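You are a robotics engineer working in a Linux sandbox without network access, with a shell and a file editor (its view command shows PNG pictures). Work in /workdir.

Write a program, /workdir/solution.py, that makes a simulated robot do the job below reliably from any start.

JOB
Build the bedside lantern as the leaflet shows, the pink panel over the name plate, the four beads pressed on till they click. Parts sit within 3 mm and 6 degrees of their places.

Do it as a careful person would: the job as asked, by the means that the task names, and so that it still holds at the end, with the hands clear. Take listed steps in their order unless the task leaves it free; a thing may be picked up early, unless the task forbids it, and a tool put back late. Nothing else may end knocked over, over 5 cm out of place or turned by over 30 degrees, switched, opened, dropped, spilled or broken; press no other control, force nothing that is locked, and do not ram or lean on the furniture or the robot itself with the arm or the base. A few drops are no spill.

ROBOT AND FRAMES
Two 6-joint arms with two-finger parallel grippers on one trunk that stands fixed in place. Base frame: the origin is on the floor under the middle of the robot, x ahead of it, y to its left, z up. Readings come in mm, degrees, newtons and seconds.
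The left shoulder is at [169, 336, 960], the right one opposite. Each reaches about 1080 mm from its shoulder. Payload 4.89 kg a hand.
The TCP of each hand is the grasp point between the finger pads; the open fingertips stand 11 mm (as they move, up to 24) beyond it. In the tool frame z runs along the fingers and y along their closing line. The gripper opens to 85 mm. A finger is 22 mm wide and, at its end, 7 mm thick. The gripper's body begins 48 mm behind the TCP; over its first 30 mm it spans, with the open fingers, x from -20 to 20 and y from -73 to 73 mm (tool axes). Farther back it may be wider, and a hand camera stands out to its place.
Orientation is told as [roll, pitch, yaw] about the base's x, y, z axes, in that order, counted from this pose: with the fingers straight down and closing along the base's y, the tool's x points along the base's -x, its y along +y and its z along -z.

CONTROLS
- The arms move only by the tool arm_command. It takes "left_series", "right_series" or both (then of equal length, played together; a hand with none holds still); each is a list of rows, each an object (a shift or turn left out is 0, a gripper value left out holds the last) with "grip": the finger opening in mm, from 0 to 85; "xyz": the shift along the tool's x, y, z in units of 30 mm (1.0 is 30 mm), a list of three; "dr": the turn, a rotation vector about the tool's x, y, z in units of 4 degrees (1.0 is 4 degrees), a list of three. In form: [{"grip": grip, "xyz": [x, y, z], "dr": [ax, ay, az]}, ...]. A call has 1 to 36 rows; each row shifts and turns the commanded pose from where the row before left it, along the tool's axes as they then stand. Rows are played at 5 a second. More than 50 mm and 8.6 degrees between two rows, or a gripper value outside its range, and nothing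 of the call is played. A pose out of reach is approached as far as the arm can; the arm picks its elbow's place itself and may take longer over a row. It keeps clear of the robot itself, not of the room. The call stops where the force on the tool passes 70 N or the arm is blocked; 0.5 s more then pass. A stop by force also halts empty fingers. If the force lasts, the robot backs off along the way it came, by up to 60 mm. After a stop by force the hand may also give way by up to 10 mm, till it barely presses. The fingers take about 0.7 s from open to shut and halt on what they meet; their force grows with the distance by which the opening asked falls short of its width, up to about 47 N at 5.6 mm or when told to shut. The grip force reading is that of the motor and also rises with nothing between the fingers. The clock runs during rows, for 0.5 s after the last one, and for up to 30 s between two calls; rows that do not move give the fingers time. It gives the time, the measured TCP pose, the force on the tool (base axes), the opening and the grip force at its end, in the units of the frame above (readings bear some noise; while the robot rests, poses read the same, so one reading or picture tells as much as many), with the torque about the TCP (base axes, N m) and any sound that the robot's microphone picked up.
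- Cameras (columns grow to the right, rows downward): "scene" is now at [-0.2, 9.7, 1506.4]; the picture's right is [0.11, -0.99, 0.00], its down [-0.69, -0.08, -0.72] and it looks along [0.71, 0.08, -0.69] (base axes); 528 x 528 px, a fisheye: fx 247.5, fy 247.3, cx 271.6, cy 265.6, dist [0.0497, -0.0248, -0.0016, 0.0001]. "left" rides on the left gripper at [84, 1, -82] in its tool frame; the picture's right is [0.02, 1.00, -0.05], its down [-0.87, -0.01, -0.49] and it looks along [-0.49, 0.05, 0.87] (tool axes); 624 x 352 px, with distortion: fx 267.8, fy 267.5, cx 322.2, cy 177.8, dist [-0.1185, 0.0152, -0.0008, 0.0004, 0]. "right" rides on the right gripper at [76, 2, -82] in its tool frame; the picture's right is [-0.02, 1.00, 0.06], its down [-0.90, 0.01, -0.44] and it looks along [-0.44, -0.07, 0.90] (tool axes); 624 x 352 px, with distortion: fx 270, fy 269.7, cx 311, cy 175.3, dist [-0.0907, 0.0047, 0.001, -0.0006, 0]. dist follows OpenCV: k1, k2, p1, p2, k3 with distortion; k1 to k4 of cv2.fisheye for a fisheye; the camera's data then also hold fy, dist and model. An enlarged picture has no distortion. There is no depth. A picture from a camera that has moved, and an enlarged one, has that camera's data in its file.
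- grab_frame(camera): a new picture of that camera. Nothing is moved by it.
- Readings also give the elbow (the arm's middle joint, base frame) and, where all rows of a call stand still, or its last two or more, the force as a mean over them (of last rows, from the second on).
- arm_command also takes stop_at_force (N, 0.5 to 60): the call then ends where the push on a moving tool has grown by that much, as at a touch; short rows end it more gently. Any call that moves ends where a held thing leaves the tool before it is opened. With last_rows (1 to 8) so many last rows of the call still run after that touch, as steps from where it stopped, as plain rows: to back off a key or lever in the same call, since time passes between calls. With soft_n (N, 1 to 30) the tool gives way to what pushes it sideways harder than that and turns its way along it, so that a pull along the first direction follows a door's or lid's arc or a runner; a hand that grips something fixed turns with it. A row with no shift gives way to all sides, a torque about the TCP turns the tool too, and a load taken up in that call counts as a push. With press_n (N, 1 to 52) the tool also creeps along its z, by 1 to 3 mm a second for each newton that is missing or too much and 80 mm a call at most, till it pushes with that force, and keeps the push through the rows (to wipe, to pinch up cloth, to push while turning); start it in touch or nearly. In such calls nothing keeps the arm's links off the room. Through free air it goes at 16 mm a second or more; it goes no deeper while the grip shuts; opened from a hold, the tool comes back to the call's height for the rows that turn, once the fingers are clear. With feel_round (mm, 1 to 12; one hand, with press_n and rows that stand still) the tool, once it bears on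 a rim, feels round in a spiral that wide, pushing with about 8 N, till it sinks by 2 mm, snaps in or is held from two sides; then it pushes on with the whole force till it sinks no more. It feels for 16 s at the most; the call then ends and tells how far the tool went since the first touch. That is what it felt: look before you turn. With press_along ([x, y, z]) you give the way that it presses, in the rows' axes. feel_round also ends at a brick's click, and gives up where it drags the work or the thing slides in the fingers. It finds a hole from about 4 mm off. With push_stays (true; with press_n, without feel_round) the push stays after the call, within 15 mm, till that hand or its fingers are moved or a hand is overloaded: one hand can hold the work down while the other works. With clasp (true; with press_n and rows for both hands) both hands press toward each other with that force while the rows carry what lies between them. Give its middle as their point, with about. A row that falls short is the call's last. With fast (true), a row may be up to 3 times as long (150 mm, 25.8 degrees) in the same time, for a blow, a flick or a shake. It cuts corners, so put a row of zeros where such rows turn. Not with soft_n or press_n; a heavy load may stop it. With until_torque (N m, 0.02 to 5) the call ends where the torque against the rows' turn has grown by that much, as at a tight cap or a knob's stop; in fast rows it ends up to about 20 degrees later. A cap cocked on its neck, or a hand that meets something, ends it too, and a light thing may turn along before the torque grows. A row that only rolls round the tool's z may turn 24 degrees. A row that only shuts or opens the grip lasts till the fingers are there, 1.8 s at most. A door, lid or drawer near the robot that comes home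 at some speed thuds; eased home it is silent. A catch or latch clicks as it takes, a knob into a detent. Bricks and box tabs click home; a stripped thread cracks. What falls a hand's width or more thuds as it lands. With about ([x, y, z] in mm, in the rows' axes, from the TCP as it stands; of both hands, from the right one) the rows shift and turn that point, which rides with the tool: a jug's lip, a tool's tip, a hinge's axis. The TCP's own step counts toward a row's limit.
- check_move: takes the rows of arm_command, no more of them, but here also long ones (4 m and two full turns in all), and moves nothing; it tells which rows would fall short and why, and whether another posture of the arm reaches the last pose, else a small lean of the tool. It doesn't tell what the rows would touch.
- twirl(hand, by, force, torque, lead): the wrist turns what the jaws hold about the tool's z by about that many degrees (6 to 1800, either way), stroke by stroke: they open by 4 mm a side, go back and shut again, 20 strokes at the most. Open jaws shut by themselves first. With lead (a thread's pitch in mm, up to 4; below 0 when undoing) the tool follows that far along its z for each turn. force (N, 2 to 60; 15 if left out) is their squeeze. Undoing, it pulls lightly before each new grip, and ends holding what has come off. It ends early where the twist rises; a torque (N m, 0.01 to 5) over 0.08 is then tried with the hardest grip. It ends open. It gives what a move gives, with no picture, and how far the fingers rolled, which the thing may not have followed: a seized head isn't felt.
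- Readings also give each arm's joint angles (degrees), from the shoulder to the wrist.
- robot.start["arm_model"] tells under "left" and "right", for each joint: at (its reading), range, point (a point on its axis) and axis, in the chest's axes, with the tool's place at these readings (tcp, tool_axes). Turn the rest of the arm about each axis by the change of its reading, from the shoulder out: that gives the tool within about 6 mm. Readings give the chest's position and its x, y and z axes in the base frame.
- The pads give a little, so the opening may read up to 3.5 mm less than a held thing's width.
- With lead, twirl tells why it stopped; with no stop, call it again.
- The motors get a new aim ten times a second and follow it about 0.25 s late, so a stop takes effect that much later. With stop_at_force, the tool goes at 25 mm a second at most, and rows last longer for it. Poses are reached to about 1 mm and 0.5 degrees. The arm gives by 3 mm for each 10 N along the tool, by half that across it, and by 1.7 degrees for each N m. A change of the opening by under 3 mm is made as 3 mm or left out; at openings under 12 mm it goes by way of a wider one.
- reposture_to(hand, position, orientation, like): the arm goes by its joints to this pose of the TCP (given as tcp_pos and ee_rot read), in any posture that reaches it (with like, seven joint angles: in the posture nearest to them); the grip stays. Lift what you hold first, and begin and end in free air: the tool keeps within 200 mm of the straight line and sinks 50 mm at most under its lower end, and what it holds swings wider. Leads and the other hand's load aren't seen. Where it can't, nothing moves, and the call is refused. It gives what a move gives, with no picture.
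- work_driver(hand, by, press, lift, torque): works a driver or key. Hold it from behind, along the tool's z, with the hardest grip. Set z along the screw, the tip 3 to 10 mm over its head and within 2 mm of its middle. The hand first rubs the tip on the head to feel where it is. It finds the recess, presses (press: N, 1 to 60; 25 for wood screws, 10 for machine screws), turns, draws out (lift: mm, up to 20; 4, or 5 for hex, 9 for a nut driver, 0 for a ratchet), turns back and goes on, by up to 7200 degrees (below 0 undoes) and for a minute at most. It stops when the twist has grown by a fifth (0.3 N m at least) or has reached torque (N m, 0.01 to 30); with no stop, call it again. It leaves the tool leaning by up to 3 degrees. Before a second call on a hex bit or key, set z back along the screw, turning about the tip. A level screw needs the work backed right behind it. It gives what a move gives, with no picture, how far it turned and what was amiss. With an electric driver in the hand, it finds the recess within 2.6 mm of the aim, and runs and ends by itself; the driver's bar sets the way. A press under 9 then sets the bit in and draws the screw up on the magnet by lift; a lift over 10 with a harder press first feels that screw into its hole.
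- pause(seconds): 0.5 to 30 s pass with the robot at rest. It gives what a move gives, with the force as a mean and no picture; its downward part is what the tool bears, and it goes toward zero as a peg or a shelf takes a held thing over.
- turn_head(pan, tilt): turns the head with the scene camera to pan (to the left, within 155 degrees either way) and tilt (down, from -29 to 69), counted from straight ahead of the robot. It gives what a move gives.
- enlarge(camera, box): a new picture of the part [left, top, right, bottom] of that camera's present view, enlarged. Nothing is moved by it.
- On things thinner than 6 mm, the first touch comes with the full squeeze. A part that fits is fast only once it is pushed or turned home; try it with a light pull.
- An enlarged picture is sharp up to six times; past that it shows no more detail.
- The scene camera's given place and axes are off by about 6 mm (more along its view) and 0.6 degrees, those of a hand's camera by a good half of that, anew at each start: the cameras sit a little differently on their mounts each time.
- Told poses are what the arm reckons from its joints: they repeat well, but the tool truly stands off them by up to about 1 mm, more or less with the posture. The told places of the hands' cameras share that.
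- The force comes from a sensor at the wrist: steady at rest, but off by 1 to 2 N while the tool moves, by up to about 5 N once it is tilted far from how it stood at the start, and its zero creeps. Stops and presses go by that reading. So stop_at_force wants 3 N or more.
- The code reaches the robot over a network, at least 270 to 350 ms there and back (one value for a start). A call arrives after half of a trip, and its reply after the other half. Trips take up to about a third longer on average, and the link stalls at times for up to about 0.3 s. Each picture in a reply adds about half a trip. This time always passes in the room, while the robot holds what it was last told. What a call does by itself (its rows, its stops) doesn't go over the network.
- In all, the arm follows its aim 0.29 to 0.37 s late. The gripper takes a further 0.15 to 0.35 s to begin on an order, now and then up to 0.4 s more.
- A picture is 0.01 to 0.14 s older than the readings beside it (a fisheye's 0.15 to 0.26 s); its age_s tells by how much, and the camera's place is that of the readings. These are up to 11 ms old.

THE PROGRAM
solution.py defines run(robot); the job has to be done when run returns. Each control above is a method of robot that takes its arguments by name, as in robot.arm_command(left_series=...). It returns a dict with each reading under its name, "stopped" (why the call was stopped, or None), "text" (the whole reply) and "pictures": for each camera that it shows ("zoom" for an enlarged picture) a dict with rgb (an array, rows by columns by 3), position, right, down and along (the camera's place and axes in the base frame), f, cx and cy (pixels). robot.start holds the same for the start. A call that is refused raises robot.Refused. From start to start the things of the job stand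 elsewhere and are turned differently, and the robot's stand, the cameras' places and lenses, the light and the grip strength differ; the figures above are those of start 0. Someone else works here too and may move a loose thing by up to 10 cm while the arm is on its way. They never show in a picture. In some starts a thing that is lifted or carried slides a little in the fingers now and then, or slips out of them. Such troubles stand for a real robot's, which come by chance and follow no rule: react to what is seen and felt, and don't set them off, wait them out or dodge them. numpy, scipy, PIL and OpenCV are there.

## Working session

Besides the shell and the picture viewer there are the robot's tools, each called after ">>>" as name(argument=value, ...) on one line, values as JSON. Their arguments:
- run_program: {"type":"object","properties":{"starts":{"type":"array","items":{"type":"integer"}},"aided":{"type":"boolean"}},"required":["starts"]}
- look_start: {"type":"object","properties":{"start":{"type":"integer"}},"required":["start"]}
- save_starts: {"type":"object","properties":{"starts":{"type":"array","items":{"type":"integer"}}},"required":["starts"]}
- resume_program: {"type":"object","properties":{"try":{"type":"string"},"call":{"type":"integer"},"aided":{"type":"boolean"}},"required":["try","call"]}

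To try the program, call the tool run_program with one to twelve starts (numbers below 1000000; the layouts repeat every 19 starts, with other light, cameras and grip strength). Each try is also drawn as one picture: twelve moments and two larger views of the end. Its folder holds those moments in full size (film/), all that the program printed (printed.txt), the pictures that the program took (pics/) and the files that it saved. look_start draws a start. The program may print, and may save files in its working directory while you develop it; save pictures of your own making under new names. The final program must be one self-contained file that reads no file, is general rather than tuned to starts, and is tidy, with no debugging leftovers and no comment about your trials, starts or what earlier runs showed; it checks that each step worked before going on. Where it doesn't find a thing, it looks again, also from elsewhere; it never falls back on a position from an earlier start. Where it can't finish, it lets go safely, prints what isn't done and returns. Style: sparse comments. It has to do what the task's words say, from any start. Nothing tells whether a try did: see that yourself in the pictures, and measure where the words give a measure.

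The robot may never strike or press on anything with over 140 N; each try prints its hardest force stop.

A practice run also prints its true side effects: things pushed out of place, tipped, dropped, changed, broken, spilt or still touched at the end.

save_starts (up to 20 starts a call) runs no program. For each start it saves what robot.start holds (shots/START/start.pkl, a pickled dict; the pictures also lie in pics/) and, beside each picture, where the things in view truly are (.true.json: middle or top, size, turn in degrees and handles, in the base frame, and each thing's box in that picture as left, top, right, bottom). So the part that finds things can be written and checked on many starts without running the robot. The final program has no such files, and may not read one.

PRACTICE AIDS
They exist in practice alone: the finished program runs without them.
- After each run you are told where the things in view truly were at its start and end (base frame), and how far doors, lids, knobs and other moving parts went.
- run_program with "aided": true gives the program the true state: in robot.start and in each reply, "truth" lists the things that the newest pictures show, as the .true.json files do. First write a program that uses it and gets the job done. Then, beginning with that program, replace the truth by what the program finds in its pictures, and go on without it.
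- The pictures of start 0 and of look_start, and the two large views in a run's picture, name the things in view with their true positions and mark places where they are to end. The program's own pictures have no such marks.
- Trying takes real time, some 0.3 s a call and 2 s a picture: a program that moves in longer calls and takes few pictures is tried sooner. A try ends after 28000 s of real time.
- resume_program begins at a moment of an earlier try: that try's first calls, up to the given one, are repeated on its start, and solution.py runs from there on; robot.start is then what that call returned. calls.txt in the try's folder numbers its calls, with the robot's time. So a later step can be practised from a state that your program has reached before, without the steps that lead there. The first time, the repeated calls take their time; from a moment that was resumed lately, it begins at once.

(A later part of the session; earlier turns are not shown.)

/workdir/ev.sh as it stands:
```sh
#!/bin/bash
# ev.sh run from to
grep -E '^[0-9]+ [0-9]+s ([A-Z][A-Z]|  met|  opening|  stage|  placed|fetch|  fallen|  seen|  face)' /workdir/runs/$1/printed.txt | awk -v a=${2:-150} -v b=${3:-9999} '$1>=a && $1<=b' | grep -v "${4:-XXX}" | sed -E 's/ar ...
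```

```bash
cd /workdir && sed -n 451,893p src/f_build.py
```

```text
    def grip(self, arm, thing, in_hand):
        opening, width = arm.opening, KINDS[thing.kind].width * thing.size
        arm.grip(0)
        if not max(width - 4, 1.2) < arm.opening < width + (14 if thing.fallen and thing.kind in PANELS else 2):
            trace("  opening", arm.opening)
            arm.grip(opening)
            arm.move(backed(arm.pose, thing))
            thing.sure = False
            raise Setback("the grip missed")
        self.world.loose.remove(thing)
        self.world.held, self.in_hand, thing.pose = thing, in_hand, arm.pose @ in_hand
        arm.least_opening = min(arm.opening, width) / 2

    def fetch(self, plan):
        self.take(plan)
        lift = plan.thing.pose[:3, 2] if tilt_of(plan.thing.pose) < 15 else np.array([0, 0, 1])
        plan.arm.move(pose(*(30 * lift)) @ plan.arm.pose, step=15)

    def sight_held(self, arm, views):
        """Fits how the part sits between the fingers, down which it may have slid."""
        thing, pad, fits = self.world.held, arm.pose @ pose(z=-10), []
        spread = (0.5, 0.4, 2.5, 0.2, 1.5 + thing.fallen, 1.5 if thing.kind == "roof" else 0.2)
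        if thing.kind in PANELS:
            spread = (0.4 + thing.fallen, 0.4, 2.5, 0.2, 0.4, 0.2)
        for slide in (0, *range(-6, int(KINDS[thing.kind].height - KINDS[thing.kind].tips), 4)):
            def place(x):
                return pad @ pose(*x) @ inv(pad) @ raised(arm.pose @ self.in_hand, -slide)

            x, outlines = fit([(view, thing.model, place, ()) for view in views], spread, 5)
            visible, support = judge(outlines, place(x))
            fits.append((support * min(1, visible / 0.4) + 0.1 * (slide == 0), place(x)))
        support, thing.pose = max(fits, key=lambda entry: entry[0])
        trace("  held", (inv(arm.pose) @ thing.pose - self.in_hand)[:3, 3], turn_vector(inv(arm.pose) @ thing.pose @ inv(self.in_hand)), "%.2f/%.2f" % (fits[0][0], support), check=thing)
        self.in_hand = inv(arm.pose) @ thing.pose

    def release(self, arm):
        thing, self.world.held = self.world.held, None
        thing.pose = arm.pose @ self.in_hand
        arm.grip(self.opening_for(thing.kind))
        arm.move(backed(arm.pose, thing), arm.nearest(backed(arm.pose, thing, 30)))

    def set_down(self, arm, target):
        """Puts the held part down gently at a pose off the lantern."""
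        thing, hand = self.world.held, target @ inv(self.in_hand)
        trace("SET DOWN", thing.kind, target[:3, 3], target[:3, 2])
        self.travel(arm, raised(hand, 32))
        arm.settle(raised(hand, 32), self.in_hand[:3, 3])
        if arm.sink(hand[2, 3] - 8, 5, 3) and gap(arm.pose, hand) > 9:
            arm.feel_round()
        self.world.loose.append(thing)
        thing.doubtful = thing.fallen
        self.release(arm)

    def aside(self, thing, rest):
        """A pose for a part on a free spot of the table."""
        world, model = self.world, Thing(thing.kind, thing.size, rest)
        spots = box(np.arange(420, 900, 20), np.arange(-400, 401, 20), (world.level,))
        room = np.minimum(KDTree(world.cloud(thing)[:, :2]).query(spots[:, :2])[0], world.inset(spots))
        spot = spots[np.argmax(np.minimum(room, 90) - spots[:, 0] / 10)]
        return pose(*(spot - model.middle)[:2], world.floor(spot) - lowest(*model.body)) @ rest

    def lay_out(self, thing):
        """Moves a part that can't be fitted as it lies to a free spot: upright, or with its top toward the robot."""
        kind = thing.kind
        for rest in [pose()] * (kind in ("candle", "bead", "roof")) + [pose(pitch=-90)] * (kind in ("candle", "bead", "post")):
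            target = self.aside(thing, rest)
            plan = self.plan(kind, target)
            if plan:
                self.fetch(plan)
                _, turn = self.best_turn(plan.arm, kind, target, plan.grasp, self.world.cloud())
                return self.set_down(plan.arm, target @ turn)
        raise Stuck("it can't be taken as it lies")

    # Picking up a fallen panel

    def plan_tipping(self, panel):
        """The best way to tip a panel up, with the other hand as its stop, or None."""
        cloud, options = self.world.cloud(panel), []
        for quarter, corner, spin, arm in itertools.product(range(4), (1, -1), (0, 180), self.arms):
            pivot, path, in_hand = tipping_path(panel, quarter, corner, spin)
            if -5 < (panel.middle - pivot[:3, 3])[2] < 20:
                key = round(heading(pivot[:3, 2]) / 45)
                cost = max(self.effort(arm, raised(T, 2), raised(T, 60), TIPPING_GAP, cloud) for T in path[::8])
                cost += 100 * abs(pivot[2, 0]) + 10 * abs(wrap(quarter, 4)) + 60 * self.tipped[key] + 40
                options.append((cost, key, arm, path, in_hand, pivot))
        best = None
        for cost, key, arm, path, in_hand, pivot in sorted(options, key=lambda option: option[0]):
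            if cost < (best.cost if best else np.inf):
                effort, stop = self.plan_stop(self.other(arm), pivot, path, cloud)
                cost += effort + 3 * max(0, -self.world.inset(pivot[:3, 3]))
                if cost < (best.cost if best else np.inf):
                    best = Tipping(cost, key, arm, path, in_hand, stop)
        return best

    def plan_stop(self, helper, pivot, path, cloud):
        """The least effort and the pose for shut fingers at the far edge, clear of the tipping hand."""
        hands = [pivot @ pose(z=-10, roll=-90 - lean) @ pose(pitch=pitch) @ pose(z=tip_length(0), yaw=spin)
                 for lean in (3, 24, 34, 44) for pitch in (0, 20, -20, 40, -40) for spin in (0, 180)]
        hands = [raised(hand, pivot[2, 3] + 1 - lowest(hand_model(0), hand)) for hand in hands]
        efforts = [self.effort(helper, hand, raised(hand, 60), 0, cloud) for hand in hands]
        links = KDTree(np.vstack([self.other(helper).links(T) for T in path[1::5]]))
        for effort, hand in sorted(zip(efforts, hands), key=lambda entry: entry[0]):
            if effort < np.inf and links.query(helper.links(hand))[0].min() > 150:
                if clearance([(hand_model(TIPPING_GAP), T) for T in path[1::5]], Thing("hand", 1.0, hand).cloud) > 15:
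                    return effort, hand
        return np.inf, None

    def tip_up(self, panel, tipping):
        """Tips a lying panel up between the fingers and grips it."""
        _, key, arm, path, in_hand, stop = tipping
        helper, inward = self.other(arm), (path[1] - path[0])[:3, 3]
        trace("TIP UP", key, arm.name, "cost %.0f" % tipping.cost, round(tilt_of(stop)))
        self.tipped[key] += 1
        panel.doubtful = True
        self.travel(helper, raised(stop, 30), 0)
        helper.sink(stop[2, 3] - 15, 4, 3)
        try:
            with self.staying(helper):
                self.travel(arm, raised(path[0], 30), TIPPING_GAP)
                arm.sink(path[0][2, 3] - 5, 4, 2)
                met = arm.feel(4 * inward, 6, 2)
                shift = pose(*(arm.pose - path[1])[:3, 3])
                trace("  met", met, shift[:3, 3], arm.force)
                if not met or not arm.follow([shift @ T for T in path[2:]], stop_at_force=25):
                    arm.move(pose(*-inward) @ arm.pose, pose(*-inward) @ arm.pose @ pose(z=40), step=15)
                    raise Setback("it can't be tipped up")
                self.grip(arm, panel, in_hand)
        finally:
            helper.move(raised(pose(*inward) @ helper.pose, 5), pose(*inward) @ helper.pose @ pose(z=50))

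    def drag(self, panel, shift):
        """Slides a lying panel along by pressing on its face."""
        cloud, options = self.world.cloud(panel), []
        for arm, lean, toward, yaw, share in itertools.product(
                self.measured, (0, 15, 30), range(0, 360, 90), range(0, 360, 30), (0, 25)):
            spot = panel.middle + share * shift / norm(shift)
            hand = pose(*spot, pitch=lean, yaw=toward) @ pose(z=tip_length(0) + 10, yaw=yaw)
            ends = (hand, pose(*shift) @ hand)
            options.append((max(self.effort(arm, T, raised(T, 60), 0, cloud) for T in ends) + share, arm, hand))
        cost, arm, hand = min(options, key=lambda option: option[0])
        trace("DRAG", shift, arm.name, "cost %.0f" % cost, round(tilt_of(hand)))
        if cost == np.inf:
            raise Stuck("it can't be reached")
        panel.doubtful = True
        self.travel(arm, raised(hand, 20), 0)
        arm.sink(hand[2, 3] - 30, 4, 2)
        arm.follow(arm.line(arm.pose, pose(*shift) @ arm.pose, 5), press_n=4, press_along=arm.downward())
        arm.move(raised(arm.pose, 40))
        panel.pose = pose(*shift) @ panel.pose

    def turn_over(self, arm):
        """Passes a panel from hand to hand, an edge further each time, till it's held by its top; gives that arm."""
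        world, panel = self.world, self.world.held
        meeting = np.array([world.base.pose[0, 3] - 60, 0, world.level + 310])
        for _ in range(5):
            taker, angle = self.other(arm), heading(self.in_hand[2, [2, 0]])
            toward = angle - np.copysign(90, angle)
            lean = wrap(toward, 90) - np.clip(wrap(toward, 90), -12, 12)
            grasp = panel.rim(round(toward / 90)) @ pose(z=-18, pitch=lean) @ pose(z=tip_length(3) - 10)
            hand = min((pose(roll=-45 * arm.side) @ pose(yaw=yaw) for yaw in (90, -90)),
                       key=lambda T: tilt_of(T @ self.in_hand @ grasp))
            panel.pose = hand @ self.in_hand
            grasp = grasp @ pose(yaw=180 * ((panel.pose @ grasp)[2, 0] < 0))
            self.travel(arm, pose(*(meeting - panel.middle)) @ hand)
            with self.staying(arm):
                if not self.sight_face(arm, grasp):
                    continue
                if abs(angle) < 26:
                    return arm
                world.loose.append(panel)
                try:
                    panel.sure = True
                    self.take(Plan(0, taker, panel, np.eye(4), grasp))
                except Setback:
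                    trace("HANDOVER FAILED")
                    world.loose = [thing for thing in world.loose if thing.kind != panel.kind]
                    continue
            arm.grip(self.opening_for(panel.kind))
            arm.move(arm.pose @ pose(z=70))
            arm = taker
        raise Stuck("it can't be turned the right way up")

    def sight_face(self, arm, grasp):
        """Fits how a panel sits in one hand with the other hand's camera; tells whether it could."""
        panel, start = self.world.held, arm.pose @ self.in_hand
        panel.pose, looker = start, self.other(arm)
        hand = min((start @ grasp @ pose(roll=roll) @ pose(z=110) for roll in (35, -35)), key=lambda T: T[0, 3])
        self.travel(looker, looker.nearest(hand), 85)

        def place(x):
            return arm.pose @ pose(*x[:3], pitch=x[3]) @ self.in_hand

        items = [(looker.look(panel.around(30)), panel.model, place, panel.blockers(self.world.things))]
        x, outlines = fit(items, (12, 0.5, 12, 10), 25)
        _, support = judge(outlines, place(x))
        if support > 0.6:
            panel.pose = place(x)
            self.in_hand = inv(arm.pose) @ panel.pose
        trace("  face", x, "%.2f" % support, check=panel)
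        return support > 0.6

    def plan_pick_up(self, panel, shift=(0, 0, 0)):
        """The best pinch or tipping for a fallen panel if it lay shifted so, or None."""
        start = panel.pose
        panel.pose = pose(*shift) @ start
        plans = [self.plan(panel.kind)]
        if not plans[0] or plans[0].cost > 150:
            plans.append(self.plan_tipping(panel))
        panel.pose = start
        return min(filter(None, plans), key=lambda plan: plan.cost, default=None)

    def free_shifts(self, panel):
        """How far a lying panel can slide in several directions without pushing anything."""
        world = self.world
        cloud = world.cloud(panel)
        least = min(clearance([panel.body], cloud), 0) - 0.7
        farthest = 130 if panel.middle[2] < world.level + 5 else 45
        for way in lathe((1, 0))[::2]:
            shifts = list(itertools.takewhile(
                lambda shift: clearance([(panel.model, pose(*shift) @ panel.pose)], cloud) > max(least, -1.2)
                and world.inset(panel.middle + shift) > min(world.inset(panel.middle), 0) - 20,
                np.outer(np.arange(5, farthest + 1, 5), way)))
            if len(shifts) > 4:
                yield shifts[-2]

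    def pick_up(self, panel):
        """Gives the arm that holds a fallen panel by its top, or None if it had to be slid into the open first."""
        plan = self.plan_pick_up(panel)
        if not plan or plan.cost > 200:
            options = [(self.plan_pick_up(panel, shift), shift) for shift in self.free_shifts(panel)]
            options = [(other.cost + norm(shift) / 4, shift) for other, shift in options if other]
            cost, shift = min(options, key=lambda option: option[0], default=(np.inf, None))
            if cost + 40 < (plan.cost if plan else np.inf):
                return self.drag(panel, shift)
        if not plan:
            raise Stuck("it can't be taken as it lies")
        if isinstance(plan, Tipping):
            self.tip_up(panel, plan)
        else:
            self.take(plan)
        arm = plan.arm
        forward = arm.pose[:3, 1] * arm.pose[2, 1] * (1, 1, 0)
        arm.move(arm.nearest(raised(pose(*(50 * forward)) @ arm.pose, 90)), step=10)
        return self.turn_over(arm)

    # Fitting

    def find_lantern(self, arm):
        """Finds the lantern again after it has been moved."""
        world = self.world
        trace("LANTERN LOST")
        for turn in (0, 60, -60, 120):
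            over = pose(*world.base.pose[:3, 3], yaw=yaw_of(arm.pose) + turn) @ pose(40, 0, 340)
            self.travel(arm, arm.nearest(over))
            if world.find_lantern(arm.look(world.base.around(110))):
                return
        raise Stuck("the lantern can't be found")

    def insert(self, arm, slot):
        """One try at setting the held part into its slot; tells whether it went home."""
        world, thing, clicks = self.world, self.world.held, arm.clicks
        entry, leeway = KINDS[thing.kind].entry * world.size, KINDS[thing.kind].leeway
        self.travel(arm, self.hover(thing.kind, world.base.pose @ slot @ inv(self.in_hand)))
        thing.pose = arm.pose @ self.in_hand
        half = {"bead": 12, "post": 35}.get(thing.kind, 55) * world.size
        views = [arm.look(np.vstack([thing.around(4), apply(world.base.pose @ slot, slab(half, entry, entry))]))]
        if thing.kind == "post":
            views.append(arm.look(apply(thing.pose, slab(15, -10, 50))))
        self.sight_held(arm, views)
        if not world.sight_lantern(views[0]):
            self.find_lantern(arm)
            return False
        mouth = world.mouth(slot) @ inv(self.in_hand)
        home = mouth[2, 3]

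        def short():
            return arm.pose[2, 3] - home

        over = max(short(), entry + 10)
        arm.move(raised(arm.pose, over - short()), raised(mouth, over), step=15)
        if not arm.sink(home + entry + 4, 5):
            arm.settle(raised(mouth, short()), self.in_hand[:3, 3])
        trace("  aimed", (arm.pose @ self.in_hand - world.mouth(slot))[:3, 3], check=world.base)
        if arm.sink(home + entry - 7, 5, 2) and short() > 3.5:
            trace("FEEL ROUND", thing.kind, "%.1f" % short())
            arm.feel_round()
        if short() < max(entry - 5, 3.5):
            if short() < 20 or not arm.sink(home + 6, 8):
                arm.sink(home - leeway - 3, 8, 2)
        trace("  inserted", "short %.1f" % short(), arm.force)
        thing.pose = arm.pose @ self.in_hand
        if arm.clicks > clicks and thing.kind == "bead":
            return True
        if -leeway - 1 < short() < leeway:
            if world.fitted or world.sight_lantern(arm.look(np.vstack([thing.points, world.base.points]))):
                return True
        trace("RETRY", thing.kind, "%.1f" % short())
        arm.move(raised(arm.pose, max(entry + 8 - short(), 10)), step=15)
        return False

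    def press(self, arm, bead):
        """Presses on a bead with the shut fingers, harder each time, till it clicks."""
        clicks, top = arm.clicks, apply(bead.pose, (0, 0, BEAD_TOP * bead.size))
        outward = arm.posture(pose(*top))[1]
        hands = [pose(*top, yaw=yaw_of(arm.pose)), *(pose(*top, pitch=-lean, yaw=outward) for lean in (8, 16, 24))]
        hands = [hand @ pose(z=tip_length(0)) for hand in hands]
        hand = next((hand for hand in hands if arm.reaches(raised(hand, -25), raised(hand, 25))), hands[-1])
        self.travel(arm, raised(hand, 10), 0)
        arm.settle(raised(hand, 10))
        for force in (25, 42, 56, 60):
            arm.sink(hand[2, 3] - 32, force, 2)
            trace("  pressed", force, arm.clicks - clicks, "short %.1f" % (arm.pose - hand)[2, 3], arm.force)
            bead.fast = arm.clicks > clicks
            if bead.fast:
                break
        arm.move(raised(arm.pose, 40))

    def bring(self, kind, slot):
        """Fetches a part and sets it into its slot; gives the part, or None if it had to be laid out first."""
        world, first = self.world, self.at_hand(kind)[0]
        if kind in PANELS and first.fallen:
            arm = self.pick_up(first)
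        else:
            plan = self.plan(kind, world.base.pose @ slot)
            if plan is None:
                return self.lay_out(first)
            self.fetch(plan)
            arm, self.origins[kind] = plan.arm, plan.thing.pose
        thing, grasp, clicks = world.held, inv(self.in_hand), arm.clicks
        _, turn = self.best_turn(arm, kind, world.base.pose @ slot, grasp, world.cloud())
        if not any(self.insert(arm, slot @ turn) for _ in range(4)):
            effort, turn = self.best_turn(arm, kind, self.origins.get(kind, pose()), grasp, world.cloud())
            if effort < np.inf:
                self.set_down(arm, self.origins[kind] @ turn)
            raise Setback("it doesn't go into its place")
        thing.fast = arm.clicks > clicks
        self.release(arm)
        return thing

    def mount(self, kind, slot):
        world = self.world
        if not self.confirm(kind):
            self.search(kind)
        meant = Thing(kind, world.size, world.base.pose @ slot)
        thing = min(world.known(kind), key=lambda part: norm(part.middle - meant.middle))
        if norm(thing.middle - meant.middle) < KINDS[kind].leeway / 2 + 1 and tilt_of(thing.pose) < 4:
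            world.loose.remove(thing)
        else:
            thing = self.bring(kind, slot)
            if thing is None:
                return
        arm, thing.slot, thing.pose, thing.fallen = self.active, slot, world.mouth(slot), False
        world.fitted.append(thing)
        if kind == "bead" and not thing.fast:
            self.press(arm, thing)
        if kind in PANELS:
            self.travel(arm, arm.nearest(pose(*2 * (thing.pose - world.base.pose)[:2, 3]) @ arm.pose))
        world.sight_lantern(arm.look(thing.around(40)))
        trace("  placed", (inv(world.base.pose @ slot) @ thing.pose)[:3, 3], "tilt %.1f" % tilt_of(thing.pose), check=thing)

    def review(self):
        """Looks again at parts that weren't seen in their places; those that aren't there count as dropped."""
        world = self.world
        for part in [part for part in world.fitted if not part.seated]:
            trace("REVIEW", part.kind)
            if not any(world.sight_lantern(view) and part.seated for view in self.overlook(part.middle, 90)):
                trace("GONE", part.kind)
                world.fitted.remove(part)
                world.dropped[part.kind] = part.middle

    def open_steps(self):
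        return [step for step in self.steps if not any(part.slot is step[1] for part in self.world.fitted)]

    def prepare(self):
        for arm in self.arms:
            arm.move(arm.home)
        for pan, tilt in ((0, 45), (0, 45), (12, 38), (-12, 38), (0, 52), (0, 45)):
            self.head.turn(pan, tilt)
            try:
                return self.get_ready()
            except Setback as setback:
                trace("SETBACK", setback)
                reason = str(setback)
                self.park()
        raise Setback(reason)

    def assemble(self):
        world, tries, reason = self.world, collections.Counter(), "it doesn't stay in its place"
        while self.open_steps():
            kind, slot = self.open_steps()[0]
            tries[len(world.fitted)] += 1
            if tries[len(world.fitted)] > 8:
                raise Setback(f"{kind}: {reason}")
            try:
                if tries[len(world.fitted)] == 1 and kind in ("candle", self.panels[0][0]):
                    self.search(kind)
                self.mount(kind, slot)
                self.review()
            except Slipped as slip:
                trace("SLIPPED", kind, self.active.pose[:3, 3])
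                world.dropped[kind], world.held, reason = self.active.pose[:3, 3], None, str(slip)
                self.active.move(self.active.nearest(raised(self.active.pose, 60)))
            except Setback as setback:
                trace("SETBACK", kind, setback)
                reason = str(setback)
                tries[len(world.fitted)] += 3 * isinstance(setback, Stuck)
                if world.held:
                    self.let_go()

    def build(self):
        self.prepare()
        self.assemble()

    def let_go(self):
        """Lays what a hand still holds on a free spot, and takes the hands away."""
        for arm in self.arms:
            if arm.least_opening:
                thing = self.world.held
                thing.fallen = True
                with contextlib.suppress(Slipped):
                    self.set_down(arm, self.aside(thing, arm.pose @ self.in_hand))
                self.world.held, self.world.dropped[thing.kind] = None, arm.pose[:3, 3]
        self.park()

    def undone(self):
        if not self.steps:
            return ["the whole lantern"]
        unpressed = sum(part.kind == "bead" and not part.fast for part in self.world.fitted)
        return ([kind + " panel" * (kind in PANELS) + " not fitted" for kind, _ in self.open_steps()]
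                + ["bead didn't click"] * unpressed)


def run(robot):
    builder = Builder(robot)
    for stage in (builder.build, builder.let_go):
        try:
            stage()
        except (Setback, robot.Refused, ValueError, IndexError) as trouble:
            trace("STOPPED", traceback.format_exc()[-900:])
            print("Stopped:", trouble)
    trace("END", builder.undone())
    print("Not done: " + ", ".join(builder.undone()) if builder.undone() else "The lantern is built.")
```

```bash
cd /workdir && cat src/c_find.py src/d_world.py
```

```text
# Finding things

class Thing:
    """A part or a fixture. Its slot is its place on the base, once it has been put there."""

    def __init__(self, kind, size, T, slot=None):
        self.kind, self.size, self.pose, self.slot = kind, size, T, slot
        self.model = model_of(kind, size)
        self.sure = True
        self.doubtful = self.fallen = self.seated = self.fast = False

    @property
    def body(self):
        return self.model, self.pose

    @property
    def points(self):
        return corners(*self.body)

    @property
    def cloud(self):
        return apply(self.pose, np.vstack([solid.cloud for solid in self.model if solid.normal is None]))

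    @property
    def middle(self):
        return apply(self.pose, (0, 0, KINDS[self.kind].height * self.size / 2))

    def around(self, margin):
        return (self.points[:, None] + slab(margin, 0, 0)).reshape(-1, 3)

    def blockers(self, others):
        """What may hide it: the other things, and a rack round its foot."""
        bodies = [other.body for other in others if other is not self]
        if self.slot is None and not self.fallen and self.kind in ("post", *PANELS):
            bodies.append((model_of("rack", self.size), self.pose))
        return bodies

    def refit(self, views, others, reach=5.0, depth=0.0, tumble=3.0):
        """Fits the pose of a loose thing; gives how much of it is in view and how well that agrees."""
        wobble = tumble if self.fallen else KINDS[self.kind].wobble
        turns = (wobble, wobble if self.fallen or self.kind not in PANELS else 0.2,
                 0 if self.kind in ("bead", "candle") else 6)
        start, blockers = self.pose, self.blockers(others)
        middle = pose(z=KINDS[self.kind].height * self.size / 2)

        def place(x):
            return pose(*x[:3]) @ start @ middle @ pose(0, 0, 0, *x[3:]) @ inv(middle)

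        x, outlines = fit([(view, self.model, place, blockers) for view in views],
                          (reach, reach, depth, *turns), reach)
        self.pose = place(x)
        return judge(outlines, self.pose)

    def rim(self, quarter):
        """The middle of a panel's edge in its own frame, with z pointing outward; quarter 0 is its top."""
        half = (PANEL_TOP / 2, PANEL_HALF)[quarter % 2] * self.size
        return pose(z=PANEL_TOP * self.size / 2, pitch=90 * quarter) @ pose(z=half)

    def artwork(self, view):
        """The middle of a panel's picture on the face in view, without the shading."""
        face = np.sign(apply(inv(self.pose), view.eye)[1])
        grid = box(np.linspace(-36, 36, 48) * face, (1.5 * face,), np.linspace(22, PANEL_TOP - 22, 48))
        shade = np.log(sample(view.rgb, view.project(apply(self.pose, grid * self.size))).mean(1) + 10)
        fine, coarse = (cv2.GaussianBlur(shade.reshape(48, 48), (0, 0), blur) for blur in (1, 6))
        return np.clip(fine - coarse, -0.2, 0.2).ravel()

    def contrast(self, view, others=()):
        outline = Outline(view, *self.body, self.blockers(others))
        depth = max(0.6 * KINDS[self.kind].grid, 2.2 * view.pixel_size(self.middle))
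        return outline.scores(self.pose[None], depth)[0] * min(1, 0.6 + outline.visible)


def judge(outlines, T):
    shares = np.array([outline.visible for outline in outlines])
    return shares.max(), shares @ [outline.support(T) for outline in outlines] / max(shares.sum(), 1e-6)


def guesses(view, kind, size, rests, level, most):
    """The likeliest (score, thing) pairs for a kind of part that rests on a level in one of some poses."""
    model, found = model_of(kind, size), []
    step = KINDS[kind].grid
    pixels = np.argwhere(view.mask(model[0].colour) > 0.5)[:, ::-1]
    for height, group in itertools.groupby(rests, lambda rest: round(apply(rest, model[0].centre)[2])):
        spots = view.on_level(pixels, level + height)[:, :2]
        spots = spots[(spots[:, 0] > 250) & (spots[:, 0] < 1150) & (abs(spots[:, 1]) < 900)]
        cells = np.unique(np.round(spots / step) @ (1, 1j)) * step
        tiles = np.round(cells / (0.25 * (view.eye[2] - level)))
        for tile, rest in itertools.product(np.unique(tiles), group):
            own = cells[tiles == tile]
            poses = np.repeat(raised(rest, level)[None], len(own), 0)
            poses[:, :2, 3] += np.c_[own.real, own.imag] - apply(rest, model[0].centre)[:2]
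            typical = Thing(kind, size, poses.mean(0))
            outline = Outline(view, *typical.body, typical.blockers(()), spacing=10)
            if outline.visible > 0.25:
                scores = outline.scores(poses, 0.8 * step)
                found += [(scores[i], poses[i]) for i in np.argsort(-scores)[:12 * most] if scores[i] > 0.25]
    peaks = []
    for score, T in sorted(found, key=lambda entry: -entry[0]):
        if len(peaks) < 3 * most and all(gap(T, thing.pose) > 10 for thing in peaks):
            peaks.append(Thing(kind, size, T))
    return sorted(((thing.contrast(view), thing) for thing in peaks), key=lambda entry: -entry[0])[:most]


def standing(kind):
    return [pose(yaw=yaw) for yaw in np.arange(0, KINDS[kind].symmetry, 22.5 if kind == "post" else 7.5)]


def unexplained(view, colour, bodies):
    """A colour's mask, left undecided where known bodies hide it or show that colour themselves."""
    mask = view.mask(colour) - UNDECIDED
    for model, T in [*view.blockers, *bodies]:
        for solid in model:
            area = np.zeros(mask.shape, np.uint8)
            hull = cv2.convexHull(np.clip(view.project(apply(T, solid.points)), -9999, 9999).astype(np.int32))
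            area = cv2.dilate(cv2.fillConvexPoly(area, hull, 1), np.ones((5, 5))) > 0
            mask[area] = 0 if solid.colour == colour else np.maximum(mask[area], 0)
    return mask


def tumbled(views, kind, size, bodies, level):
    """Likely poses of a part that lies anyhow: those in which its colours fill it in all the views."""
    model, random = model_of(kind, size), np.random.default_rng(0)
    solids = [solid for solid in model[:2] if solid.colour]
    masks = [[unexplained(view, solid.colour, bodies) for view in views] for solid in solids]
    marks = [0.1 * solid.centre + 0.9 * random.permutation(solid.cloud)[:40 // len(solids)] - model[0].centre
             for solid in solids]

    def filling(index, points):
        return np.mean([sample(mask, view.project(points)) for mask, view in zip(masks[index], views)], 0)

    seeds = np.vstack([view.on_level(random.permutation(np.argwhere(mask > 0.3))[:1500, ::-1], level + height)
                       for view, mask in zip(views, masks[0]) for height in range(2, 190, 4)])
    seeds = seeds[(seeds[:, 0] > 250) & (seeds[:, 0] < 1200) & (abs(seeds[:, 1]) < 900)]
    if not len(seeds):
        return []
    fill = filling(0, seeds)
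    seeds = seeds[fill > fill.max() - 0.25]
    seeds = seeds[np.unique(np.round(seeds / (1.5 * model[0].radius)), axis=0, return_index=True)[1]]
    rests = [pose(), pose(yaw=45), pose(yaw=90), pose(roll=180)]
    rests += [pose(pitch=tilt, yaw=yaw) @ pose(yaw=90 * (kind in PANELS))
              for tilt, step in ((90, 24), (40, 45)) for yaw in range(0, 360, step)]
    poses = np.repeat(rests, 10, 0)
    poses[:, :3, 3] = random.choice(seeds, len(poses))
    for heat in np.geomspace(0.3, 0.01, 30):
        jolts = random.normal(0, heat, (len(poses), 16, 6)) * (np.arange(16) > 0)[:, None]
        trials, jolts = np.repeat(poses, 16, 0), jolts.reshape(-1, 6)
        trials[:, :3, 3] += jolts[:, :3] * model[0].radius
        if kind not in ("bead", "candle"):
            trials[:, :3, :3] = Rotation.from_rotvec(jolts[:, 3:]).as_matrix() @ trials[:, :3, :3]
        points = [apply_all(trials, mark) for mark in marks]
        sunk = np.maximum(level - points[-1][..., 2].min(1), 0)
        scores = (np.mean([filling(i, p).mean(1) for i, p in enumerate(points)], 0) - sunk / 50).reshape(-1, 16)
        poses, scores = trials[np.arange(len(poses)) * 16 + scores.argmax(1)], scores.max(1)
    best = np.arange(len(rests)) * 10 + scores.reshape(-1, 10).argmax(1)
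    return [poses[i] @ pose(*-model[0].centre) for i in best if scores[i] > max(0.1, scores.max() - 0.2)]


def find_leaflet(view, level):
    """Gives how well its three dark figures match, the leaflet's pose and the map from its page to space."""
    lean, shade = pose(roll=90 - SHEET_LEAN), np.log(view.rgb.mean(2) + 10)
    middles = np.array([(*middle, 0) for middle, _, _ in FIGURES], float)
    standing_at, rim = apply(lean, middles), lathe((1, 0))[::2]

    def match(pages):
        contrasts = []
        for middle, (_, half, power) in zip(middles, FIGURES):
            edge = rim / norm(rim, power, axis=1, keepdims=True) * (*half, 0)
            light, dark = (sample(shade, view.project(apply_all(pages, points + middle)))
                           for points in (edge + 5 * rim, np.vstack([edge - 4 * rim, edge[::2] / 3])))
            contrasts.append((light.mean(1) - dark.mean(1)) * (dark.min(1) > 1))
        return (np.mean(contrasts, 0) + np.min(contrasts, 0)) / 2

    def centred(page, middle, half):
        window = box(*[np.linspace(-1.25, 1.25, 31)] * 2, (0,)) * (*half, 0)
        for _ in range(6):
            wood = view.colour_at("wood", apply(page, window + middle)) + 1e-6
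            middle = middle + wood @ window / wood.sum()
        return middle

    spots = view.on_level(np.argwhere(view.mask("wood") > 0.5)[:, ::-1], level + standing_at[0, 2])[:, :2]
    spots = np.unique(np.round(np.vstack([spots, (0, 0)]) / 10), axis=0) * 10
    trials = np.array([pose(*spot, level, yaw=yaw) for yaw in range(-135, -44, 3) for spot in spots])
    trials = trials @ pose(*-standing_at[0, :2])
    T = trials[match(trials @ lean).argmax()]
    for _ in range(3):
        page = T @ lean
        found = apply(page, [centred(page, middle, half) for middle, (_, half, _) in zip(middles, FIGURES)])
        page[:3, [0, 1, 3]] = np.linalg.solve(middles + (0, 0, 1), found).T
        actual = view.on_level(view.project(found), level + standing_at[:, 2:])
        meant, seen = (points[:, :2] @ (1, 1j) for points in (standing_at, actual))
        turn = np.angle(seen @ (meant - meant.mean()).conj(), deg=True)
        T = pose(*actual.mean(0), yaw=turn) @ pose(*-standing_at.mean(0))
    return match(page[None])[0], T, page


def read_leaflet(view, page):
    """The (colour, side) of each of the four panel steps, or None if they can't be made out."""
    def shares(colour, spots):
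        patch = box(np.linspace(-5, 5, 7), np.linspace(-8, 8, 7), (0,))
        values = np.array([[view.colour_at(colour, apply(page, patch + (*np.add(cell, spot), 0))).mean()
                            for spot in spots] for cell in PANEL_CELLS])
        return values / (values.max() + 0.05)

    marks = {colour: shares(colour, PANEL_SPOTS) + shares(colour, [ICON]) for colour in PANELS}
    readings = [tuple(zip(colours, sides)) for colours in itertools.permutations(PANELS)
                for sides in itertools.permutations(range(4))]
    ranked = sorted((sum(marks[colour][step, side] for step, (colour, side) in enumerate(reading)), reading)
                    for reading in readings if ("pink", 0) in reading)
    trace("leaflet", ranked[-1], ranked[-2][0])
    return ranked[-1][1] if ranked[-1][0] - ranked[-2][0] > 0.3 else None


class World:
    """What is known of the table: the lantern so far, the loose parts, the trays and the leaflet."""

    def __init__(self, base):
        self.base, self.level = base, base.pose[2, 3]
        self.fitted, self.loose, self.fixtures = [], [], []
        self.held, self.dropped, self.artwork = None, {}, {}

    @property
    def size(self):
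        return self.base.size

    @property
    def things(self):
        return [self.base, *self.fitted, *self.loose, *self.fixtures]

    def known(self, *kinds):
        return [thing for thing in self.loose if thing.kind in kinds and thing.sure]

    def left_over(self, kind):
        used = sum(thing.kind == kind for thing in [*self.fitted, self.held] if thing)
        return (4 if kind in ("post", "bead") else 1) - used

    def missing(self, kinds=PARTS):
        return [kind for kind in kinds if len(self.known(kind)) < self.left_over(kind)]

    def track(self, view, reach):
        """Updates the loose things in view; one that isn't there any more stays as an obstacle only."""
        for thing in self.loose:
            if view.shows(view.project(thing.middle)):
                before = thing.pose
                visible, support = thing.refit([view], [t for t in self.things if t.sure], reach)
                if visible > 0.55:
                    thing.sure = support > 0.4
                if visible < 0.5 or support < 0.5:
                    thing.pose = before

    def discover(self, view):
        """Looks for missing parts that stand upright."""
        candidates = []
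        for kind in self.missing():
            height = 7 if kind == "post" else 6 if kind in PANELS else TRAY_FLOOR
            candidates += guesses(view, kind, self.size, standing(kind), self.level + height * self.size, 10)
        candidates = [thing for score, thing in sorted(candidates, key=lambda entry: -entry[0]) if score > 0.25]
        for least in (0.85, 0.76, 0.67):
            for thing in candidates + self.behind_panels(view):
                others = [other for other in self.things if other.sure]
                if not self.missing([thing.kind]) or self.taken(thing, others):
                    continue
                visible, support = thing.refit([view], others)
                quality = (support + thing.contrast(view, others)) / 2 - 0.12 * (thing.kind in PANELS)
                if visible > 0.3 and quality > least and not self.taken(thing, others):
                    trace("  found", thing.kind, thing.pose[:3, 3], "visible %.2f support %.2f quality %.2f" % (visible, support, quality))
                    thing.doubtful = thing.kind in self.dropped
                    self.add(thing)

    def behind_panels(self, view):
        """Guesses for panels that stand half hidden in the other rack."""
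        things = [Thing(kind, self.size, pose(*panel.pose[:3, 3], yaw=yaw_of(panel.pose)) @ pose(y=way * self.size))
                  for kind in self.missing(PANELS) for panel in self.known(*PANELS) for way in (-47, 47)]
        return [thing for thing in things if thing.contrast(view, self.known(*PANELS)) > 0.2]

    def discover_fallen(self, views, kind, likely=()):
        """Looks for a part that lies anyhow; gives the best match, if any."""
        others, matches = [other for other in self.things if other.sure], [(0.5, None)]
        for T in [*likely, *tumbled(views, kind, self.size, [other.body for other in others], self.level)]:
            thing = Thing(kind, self.size, T)
            thing.fallen = True
            visible, support = thing.refit(views, others, 6, 6, 10)
            quality = 0.7 * support + 0.3 * np.median([thing.contrast(view, others) for view in views])
            if visible > 0.3 and lowest(*thing.body) > self.level - 5 and not self.taken(thing, others):
                matches.append((quality, thing))
        quality, thing = max(matches, key=lambda match: match[0])
        trace("  fallen", kind, np.sort([match[0] for match in matches])[::-1][:5], thing and (thing.middle, thing.pose[:3, 2]), check=thing)
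        if thing:
            if kind == "bead" and tilt_of(thing.pose) < 15:
                thing.pose, thing.fallen = pose(*thing.middle) @ pose(z=-BEAD_TOP * self.size / 2), False
            if kind in self.artwork:
                seen = sum(thing.artwork(view) for view in views)
                trace("  artwork", seen @ self.artwork[kind], seen[::-1] @ self.artwork[kind])
                if (seen[::-1] - seen) @ self.artwork[kind] > 0:
                    thing.pose = thing.pose @ thing.rim(0) @ pose(pitch=180)
            thing.doubtful, self.dropped[kind] = True, thing.middle
            self.add(thing)
        return thing

    def add(self, thing):
        self.loose.append(thing)
        same = [other for other in self.loose if other.kind == thing.kind]
        if len(same) > self.left_over(thing.kind):
            self.loose.remove(min(same, key=lambda other: (other.sure, gap(other.pose, thing.pose))))

    @staticmethod
    def taken(thing, others):
        return any(norm(thing.middle - other.middle) < (60 if {thing.kind, other.kind} == {"roof", "base"} else 12)
                   for other in others if other.kind in KINDS)

    def add_trays(self):
        """Infers each tray from the parts that stand in its racks."""
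        for name, racked, places, others, room in (
                ("post tray", ["post"], box((-78, -26, 26, 78), (85,), (0,)), ["candle", "bead"], (104, 100)),
                ("panel tray", PANELS, box((-52.5, 52.5), (56.5, 103.5), (0,)), ["roof"], (20, 20))):
            racked, others = self.known(*racked), self.known(*others)
            if len(racked) < 2 or not others:
                continue
            places, feet = places * self.size, np.array([(*thing.pose[:2, 3], self.level) for thing in racked])

            def misfit(T):
                offsets = norm(apply(T, places) - feet[:, None], axis=2).min(1)
                outside = abs(apply(inv(T), [t.middle for t in others])[:, :2] / self.size + (0, 45)) - room
                return np.minimum(offsets, 15).sum() + np.clip(outside, 0, 15).sum()

            best = min((pose(*a, yaw=heading(b - a) - heading(d - c)) @ pose(*-c)
                        for a, b in itertools.combinations(feet, 2)
                        for c, d in itertools.permutations(places, 2)), key=misfit)
            self.fixtures = [thing for thing in self.fixtures if thing.kind != name] + [Thing(name, self.size, best)]
            for thing, foot in zip(racked, feet):
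                if thing.kind == "post" and norm(apply(best, places) - foot, axis=1).min() < 8:
                    thing.pose = pose(*thing.pose[:3, 3], yaw=yaw_of(best))

    def cloud(self, but=None):
        return np.vstack([thing.cloud for thing in self.things if thing is not but])

    def floor(self, point):
        """The height of the table, or of a tray's floor, under a point."""
        in_tray = any((abs(apply(inv(tray.pose), point)[:2]) < np.multiply((115, 135), self.size)).all()
                      for tray in self.fixtures if "tray" in tray.kind)
        return self.level + in_tray * TRAY_FLOOR * self.size

    def inset(self, points):
        """How far points lie inside the part of the table that the things on it span."""
        edges = ConvexHull(np.vstack([thing.points for thing in self.things])[:, :2]).equations
        return -(points[..., :2] @ edges[:, :2].T + edges[:, 2]).max(-1)

    def sight_lantern(self, view, reach=3.0):
        """Fits the base and the play of the parts on it; tells whether they are there."""
        parts, start = [self.base, *self.fitted], raised(self.base.pose, self.level - self.base.pose[2, 3])
        spread = np.concatenate([(2, 2, 0.4, 0, 0, 1.5), *(PLAY[part.kind] for part in self.fitted)])

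        def placer(index):
            if index == 0:
                return lambda x: start @ pose(*x[:6])
            return lambda x: start @ pose(*x[:6]) @ parts[index].slot @ pose(*x[6 * index:6 * index + 6])

        others = [thing for thing in [*self.things, self.held] if thing]
        items = [(view, part.model, placer(i), part.blockers(others)) for i, part in enumerate(parts)]
        x, outlines = fit(items, spread, reach)
        poses = [item[2](x) for item in items]
        shares = [outline.weights.sum() for outline in outlines]
        support = np.dot(shares, [o.support(T) for o, T in zip(outlines, poses)]) / (sum(shares) + 1)
        trace("  lantern %.2f" % support, x[:6], " ".join(p.kind[:2] + "%.1f/%.2f" % judge([o], T) for p, o, T in zip(parts, outlines, poses) if o.visible > 0.1))
        if support < 0.4 or sum(shares) < 25:
            return sum(shares) < 25
        for part, T, outline in zip(parts, poses, outlines):
            part.pose = T
            if outline.visible > 0.15:
                part.seated = outline.support(T) > (0.12 if part.seated else 0.4)
        return True

    def find_lantern(self, view):
        top = next((part for part in self.fitted if part.kind == "roof"), self.base)
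        for _, found in guesses(view, top.kind, self.size, standing("base"), top.pose[2, 3], 6):
            if gap(found.pose, top.pose) < 160:
                found.refit([view], [], 6)
                turn = wrap(yaw_of(found.pose) - yaw_of(top.pose), 90)
                change = pose(*found.pose[:3, 3], yaw=turn) @ pose(*-top.pose[:3, 3])
                self.shift_lantern(change)
                if self.sight_lantern(view):
                    return True
                self.shift_lantern(inv(change))
        return False

    def shift_lantern(self, change):
        for part in [self.base, *self.fitted]:
            part.pose = change @ part.pose

    def mouth(self, slot):
        """A slot's pose as the tops of the posts round it now stand."""
        T = self.base.pose @ slot
        top = (0, 0, (POST_TOP + 6) * self.size)
        posts = [part for part in self.fitted
                 if part.kind == "post" and norm((part.slot - slot)[:2, 3]) < 1.5 * PITCH * self.size]
        if not posts:
            return T
        meant = apply(inv(slot), [apply(post.slot, top) for post in posts])[:, :2] @ (1, 1j)
        actual = apply(inv(T), [apply(post.pose, top) for post in posts])[:, :2] @ (1, 1j)
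        turn = np.angle(actual @ meant.conj(), deg=True) if len(posts) > 1 else 0.0
        return T @ pose(actual.mean().real, actual.mean().imag, yaw=turn)


def clearance(bodies, cloud):
    least = 40.0
    for model, T in bodies:
        local = apply(inv(T), cloud)
        for solid in model:
            near = local[abs(local - solid.centre).max(1) < solid.radius + 40]
            if solid.normal is None and len(near):
                least = min(least, solid.distances(near).min())
    return least
```

```bash
cd /workdir && grep -A25 "STOPPED" runs/013_start101/printed.txt | head -40; ./ev.sh 013_start80 130 330
```

```text
226 538s STOPPED es, grip):
           ~~~~~~~~~~~^^^^^^^^^^^^^
  File "solution.py", line 2044, in follow
    if o.get('stop_at_force') != 25 or len(poses) != 25 or self.opening < 20: return _follow(self, poses, grip, **o)
                                                                                     ~~~~~~~^^^^^^^^^^^^^^^^^^^^^^^^
  File "solution.py", line 1038, in follow
    return self.play(rows, **options)
           ~~~~~~~~~^^^^^^^^^^^^^^^^^
  File "solution.py", line 1019, in play
    reply = self.robot.arm_command(**{self.name + "_series": rows[first:first + 36]}, **options)
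  File "solution.py", line 1973, in f
    o = getattr(s.r, n)(**k)
           ~~~~~~~~~~~~^^
Refused: row 5 steps farther than a row can; nothing moved

Stopped: row 5 steps farther than a row can; nothing moved
226 538s SET DOWN green [571.02 295.49 793.3 ] [ 0.16 -0.98 -0.11]
232 562s END ['green panel not fitted', 'yellow panel not fitted', 'pink panel not fitted']
Not done: green panel not fitted, yellow panel not fitted, pink panel not fitted



--
162 SLIPPED blue [ 588.7 -264.9 1041. ]; 206 SLIPPED green [ 646.6  -72.9 1015.5]; 226 STOPPED es, grip):
           ~~~~~~~~~~~^^^^^^^^^^^^^
  File "solution.py", line 2044, in follow
    if o.get; 226 SET DOWN green [571.02 295.49 793.3 ] [ 0.16 -0.98 -0.11]; 232 END ['green panel not fitted', 'yellow panel not fitted', 'pink panel not fitted'] cpu 55
131 placed [-0. 0. 0.] tilt 0.2 | err [-0.3 0.3 0.2] tilt 0
131 fetch post right cost 15 [724.1 -240.0 741.7] yaw -8 lean 0/0
135 seen [723.5 -240.2 742.1] [-0.4 0.0 0.] 0.9 | err [-0.8 0.6 0.9] tilt 0
149 placed [0. -0. 0.] tilt 0.2 | err [-0.6 0.3 0.3] tilt 0
152 fetch green right cost 33 [734.5 162.3 740.7] yaw 85 lean 2/0
158 seen [736.0 162.0 740.8] [-2.7 -0.0 -0.] 0.9 | err [0.3 0.2 0.9] tilt 3
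163 SLIPPED green [783.7 -61.6 998.]
170 fallen green [0.9] [811.4, -241.2, 744.0], [-0.4, -0.8, 0.0] | err [0.4 0.7 1.0] tilt 87
176 fallen green [0.9] [811.1, -241.5, 744.2], [-0.4, -0.8, 0.0] | err [0.1 0.4 1.2] tilt 87
176 fetch green right cost 153 [837.5 -192.9 741.7] yaw 62 lean 35/84
180 seen [837.7 -193.1 740.0] [86.7 10.1 0.] 0.9 | err [0.2 0.3 -0.4] tilt 87
187 face [0.5 -0.2 -4.4 -0.6] 0.9 | err [0. -1.1 -0.8] tilt 46
187 fetch green left cost 0 [666.8 -37.1 1001.8] yaw -90 lean 46/0
191 seen [665.8 -35.1 1000.8] [-1.2 -45.5 -0.] 0.8 | err [-0.5 0.3 -1.4] tilt 46
201 face [0.5 0.1 1. 0.2] 0.8 | err [0.1 0.1 -0.1] tilt 45
214 placed [0. -0.0 0.] tilt 0.2 | err [-0.9 -0.7 0.3] tilt 0
214 fetch blue left cost 18 [789.3 256.2 740.8] yaw 84 lean 3/0
218 seen [792.2 261.5 741.0] [-2.9 0.1 -0.] 0.9 | err [-0.5 0.9 1.1] tilt 3
222 SLIPPED blue [778.9 223.7 1025.9]
235 fallen blue [0.8] [753.4, 252.5 , 791.4], [0.2, -0.0, -0.9] | err [-0.5 0.5 -0.5] tilt 16
235 fetch blue left cost 51 [768.1 251.4 738.1] yaw 85 lean 15/0
239 seen [767.8 251.9 739.3] [15.5 -0.3 -0.] 0.7 | err [-0.9 1.3 0.6] tilt 16
246 face [-2.0 -0.4 -0.9 -0.0] 0.5 | err [-0.9 2.0 0.2] tilt 44
250 face [-2.1 -0.4 -0.8 -0.1] 0.5 | err [-1. 1.0 0.9] tilt 45
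254 face [-1.5 -0.5 -0.7 -0.0] 0.5 | err [-1. 1.5 0.2] tilt 44
258 face [-2.1 -0.5 -0.8 -0.0] 0.5 | err [-1. 1.4 0.2] tilt 44
262 face [-2.0 -0.5 -0.8 -0.0] 0.5 | err [-1. 1.5 0.2] tilt 44
262 SETBACK blue it can't be turned the right way up
262 SET DOWN blue [600. -18.8 764.2] [-0. 0.7 0.7]
275 fallen blue [0.5] [601.0, 67.0, 782.9], [0.0, -0.9, -0.1] | err [-0.9 1.0 0.9] tilt 83
275 fetch blue left cost 22 [601.6 12.1 775.7] yaw -89 lean 8/90
279 seen [603.7 11.7 774.4] [-1.5 82.3 -0.] 0.6 | err [0.8 0.5 -0.1] tilt 83
282 SETBACK blue the fingers met something
289 fallen blue [0.6] [601.5, 66.8, 782.9], [-0.0, 0.9, 0.1] | err [-0.4 0.8 0.9] tilt 83
289 fetch blue left cost 22 [602.0 12.0 775.3] yaw -89 lean 8/90
293 seen [603.7 11.6 775.5] [-2.3 82.6 0.] 0.6 | err [1.1 0.4 0.5] tilt 83
296 SETBACK blue the fingers met something
303 fallen blue [0.6] [601.4 , 66.8 , 782.8], [0.0, -0.9, -0.1] | err [-0.6 0.8 0.8] tilt 83
303 fetch blue left cost 22 [601.9 11.9 775.6] yaw -89 lean 7/90
307 seen [603.1 11.6 776.0] [1.6 -82.7 0.] 0.6 | err [0.4 0.4 1.0] tilt 83
310 SETBACK blue the fingers met something
310 GAVE UP blue: the fingers met something
310 fetch yellow left cost 21 [782.0 157.5 740.9] yaw -94 lean 3/0
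312 SETBACK yellow it isn't where it was seen
312 fetch yellow left cost 22 [801.5 159. 740.7] yaw -94 lean 2/0
316 seen [801.2 158.9 740.3] [-1.3 -0.0 -0.] 0.9 | err [-0.0 1.9 0.6] tilt 2
321 SLIPPED yellow [710.2 -101. 997.7]
330 fallen yellow [0.8] [711.5, -102.7, 817.4], [-0. , 0.0, 1.] | err [0.5 -0.7 0.4] tilt 0
```

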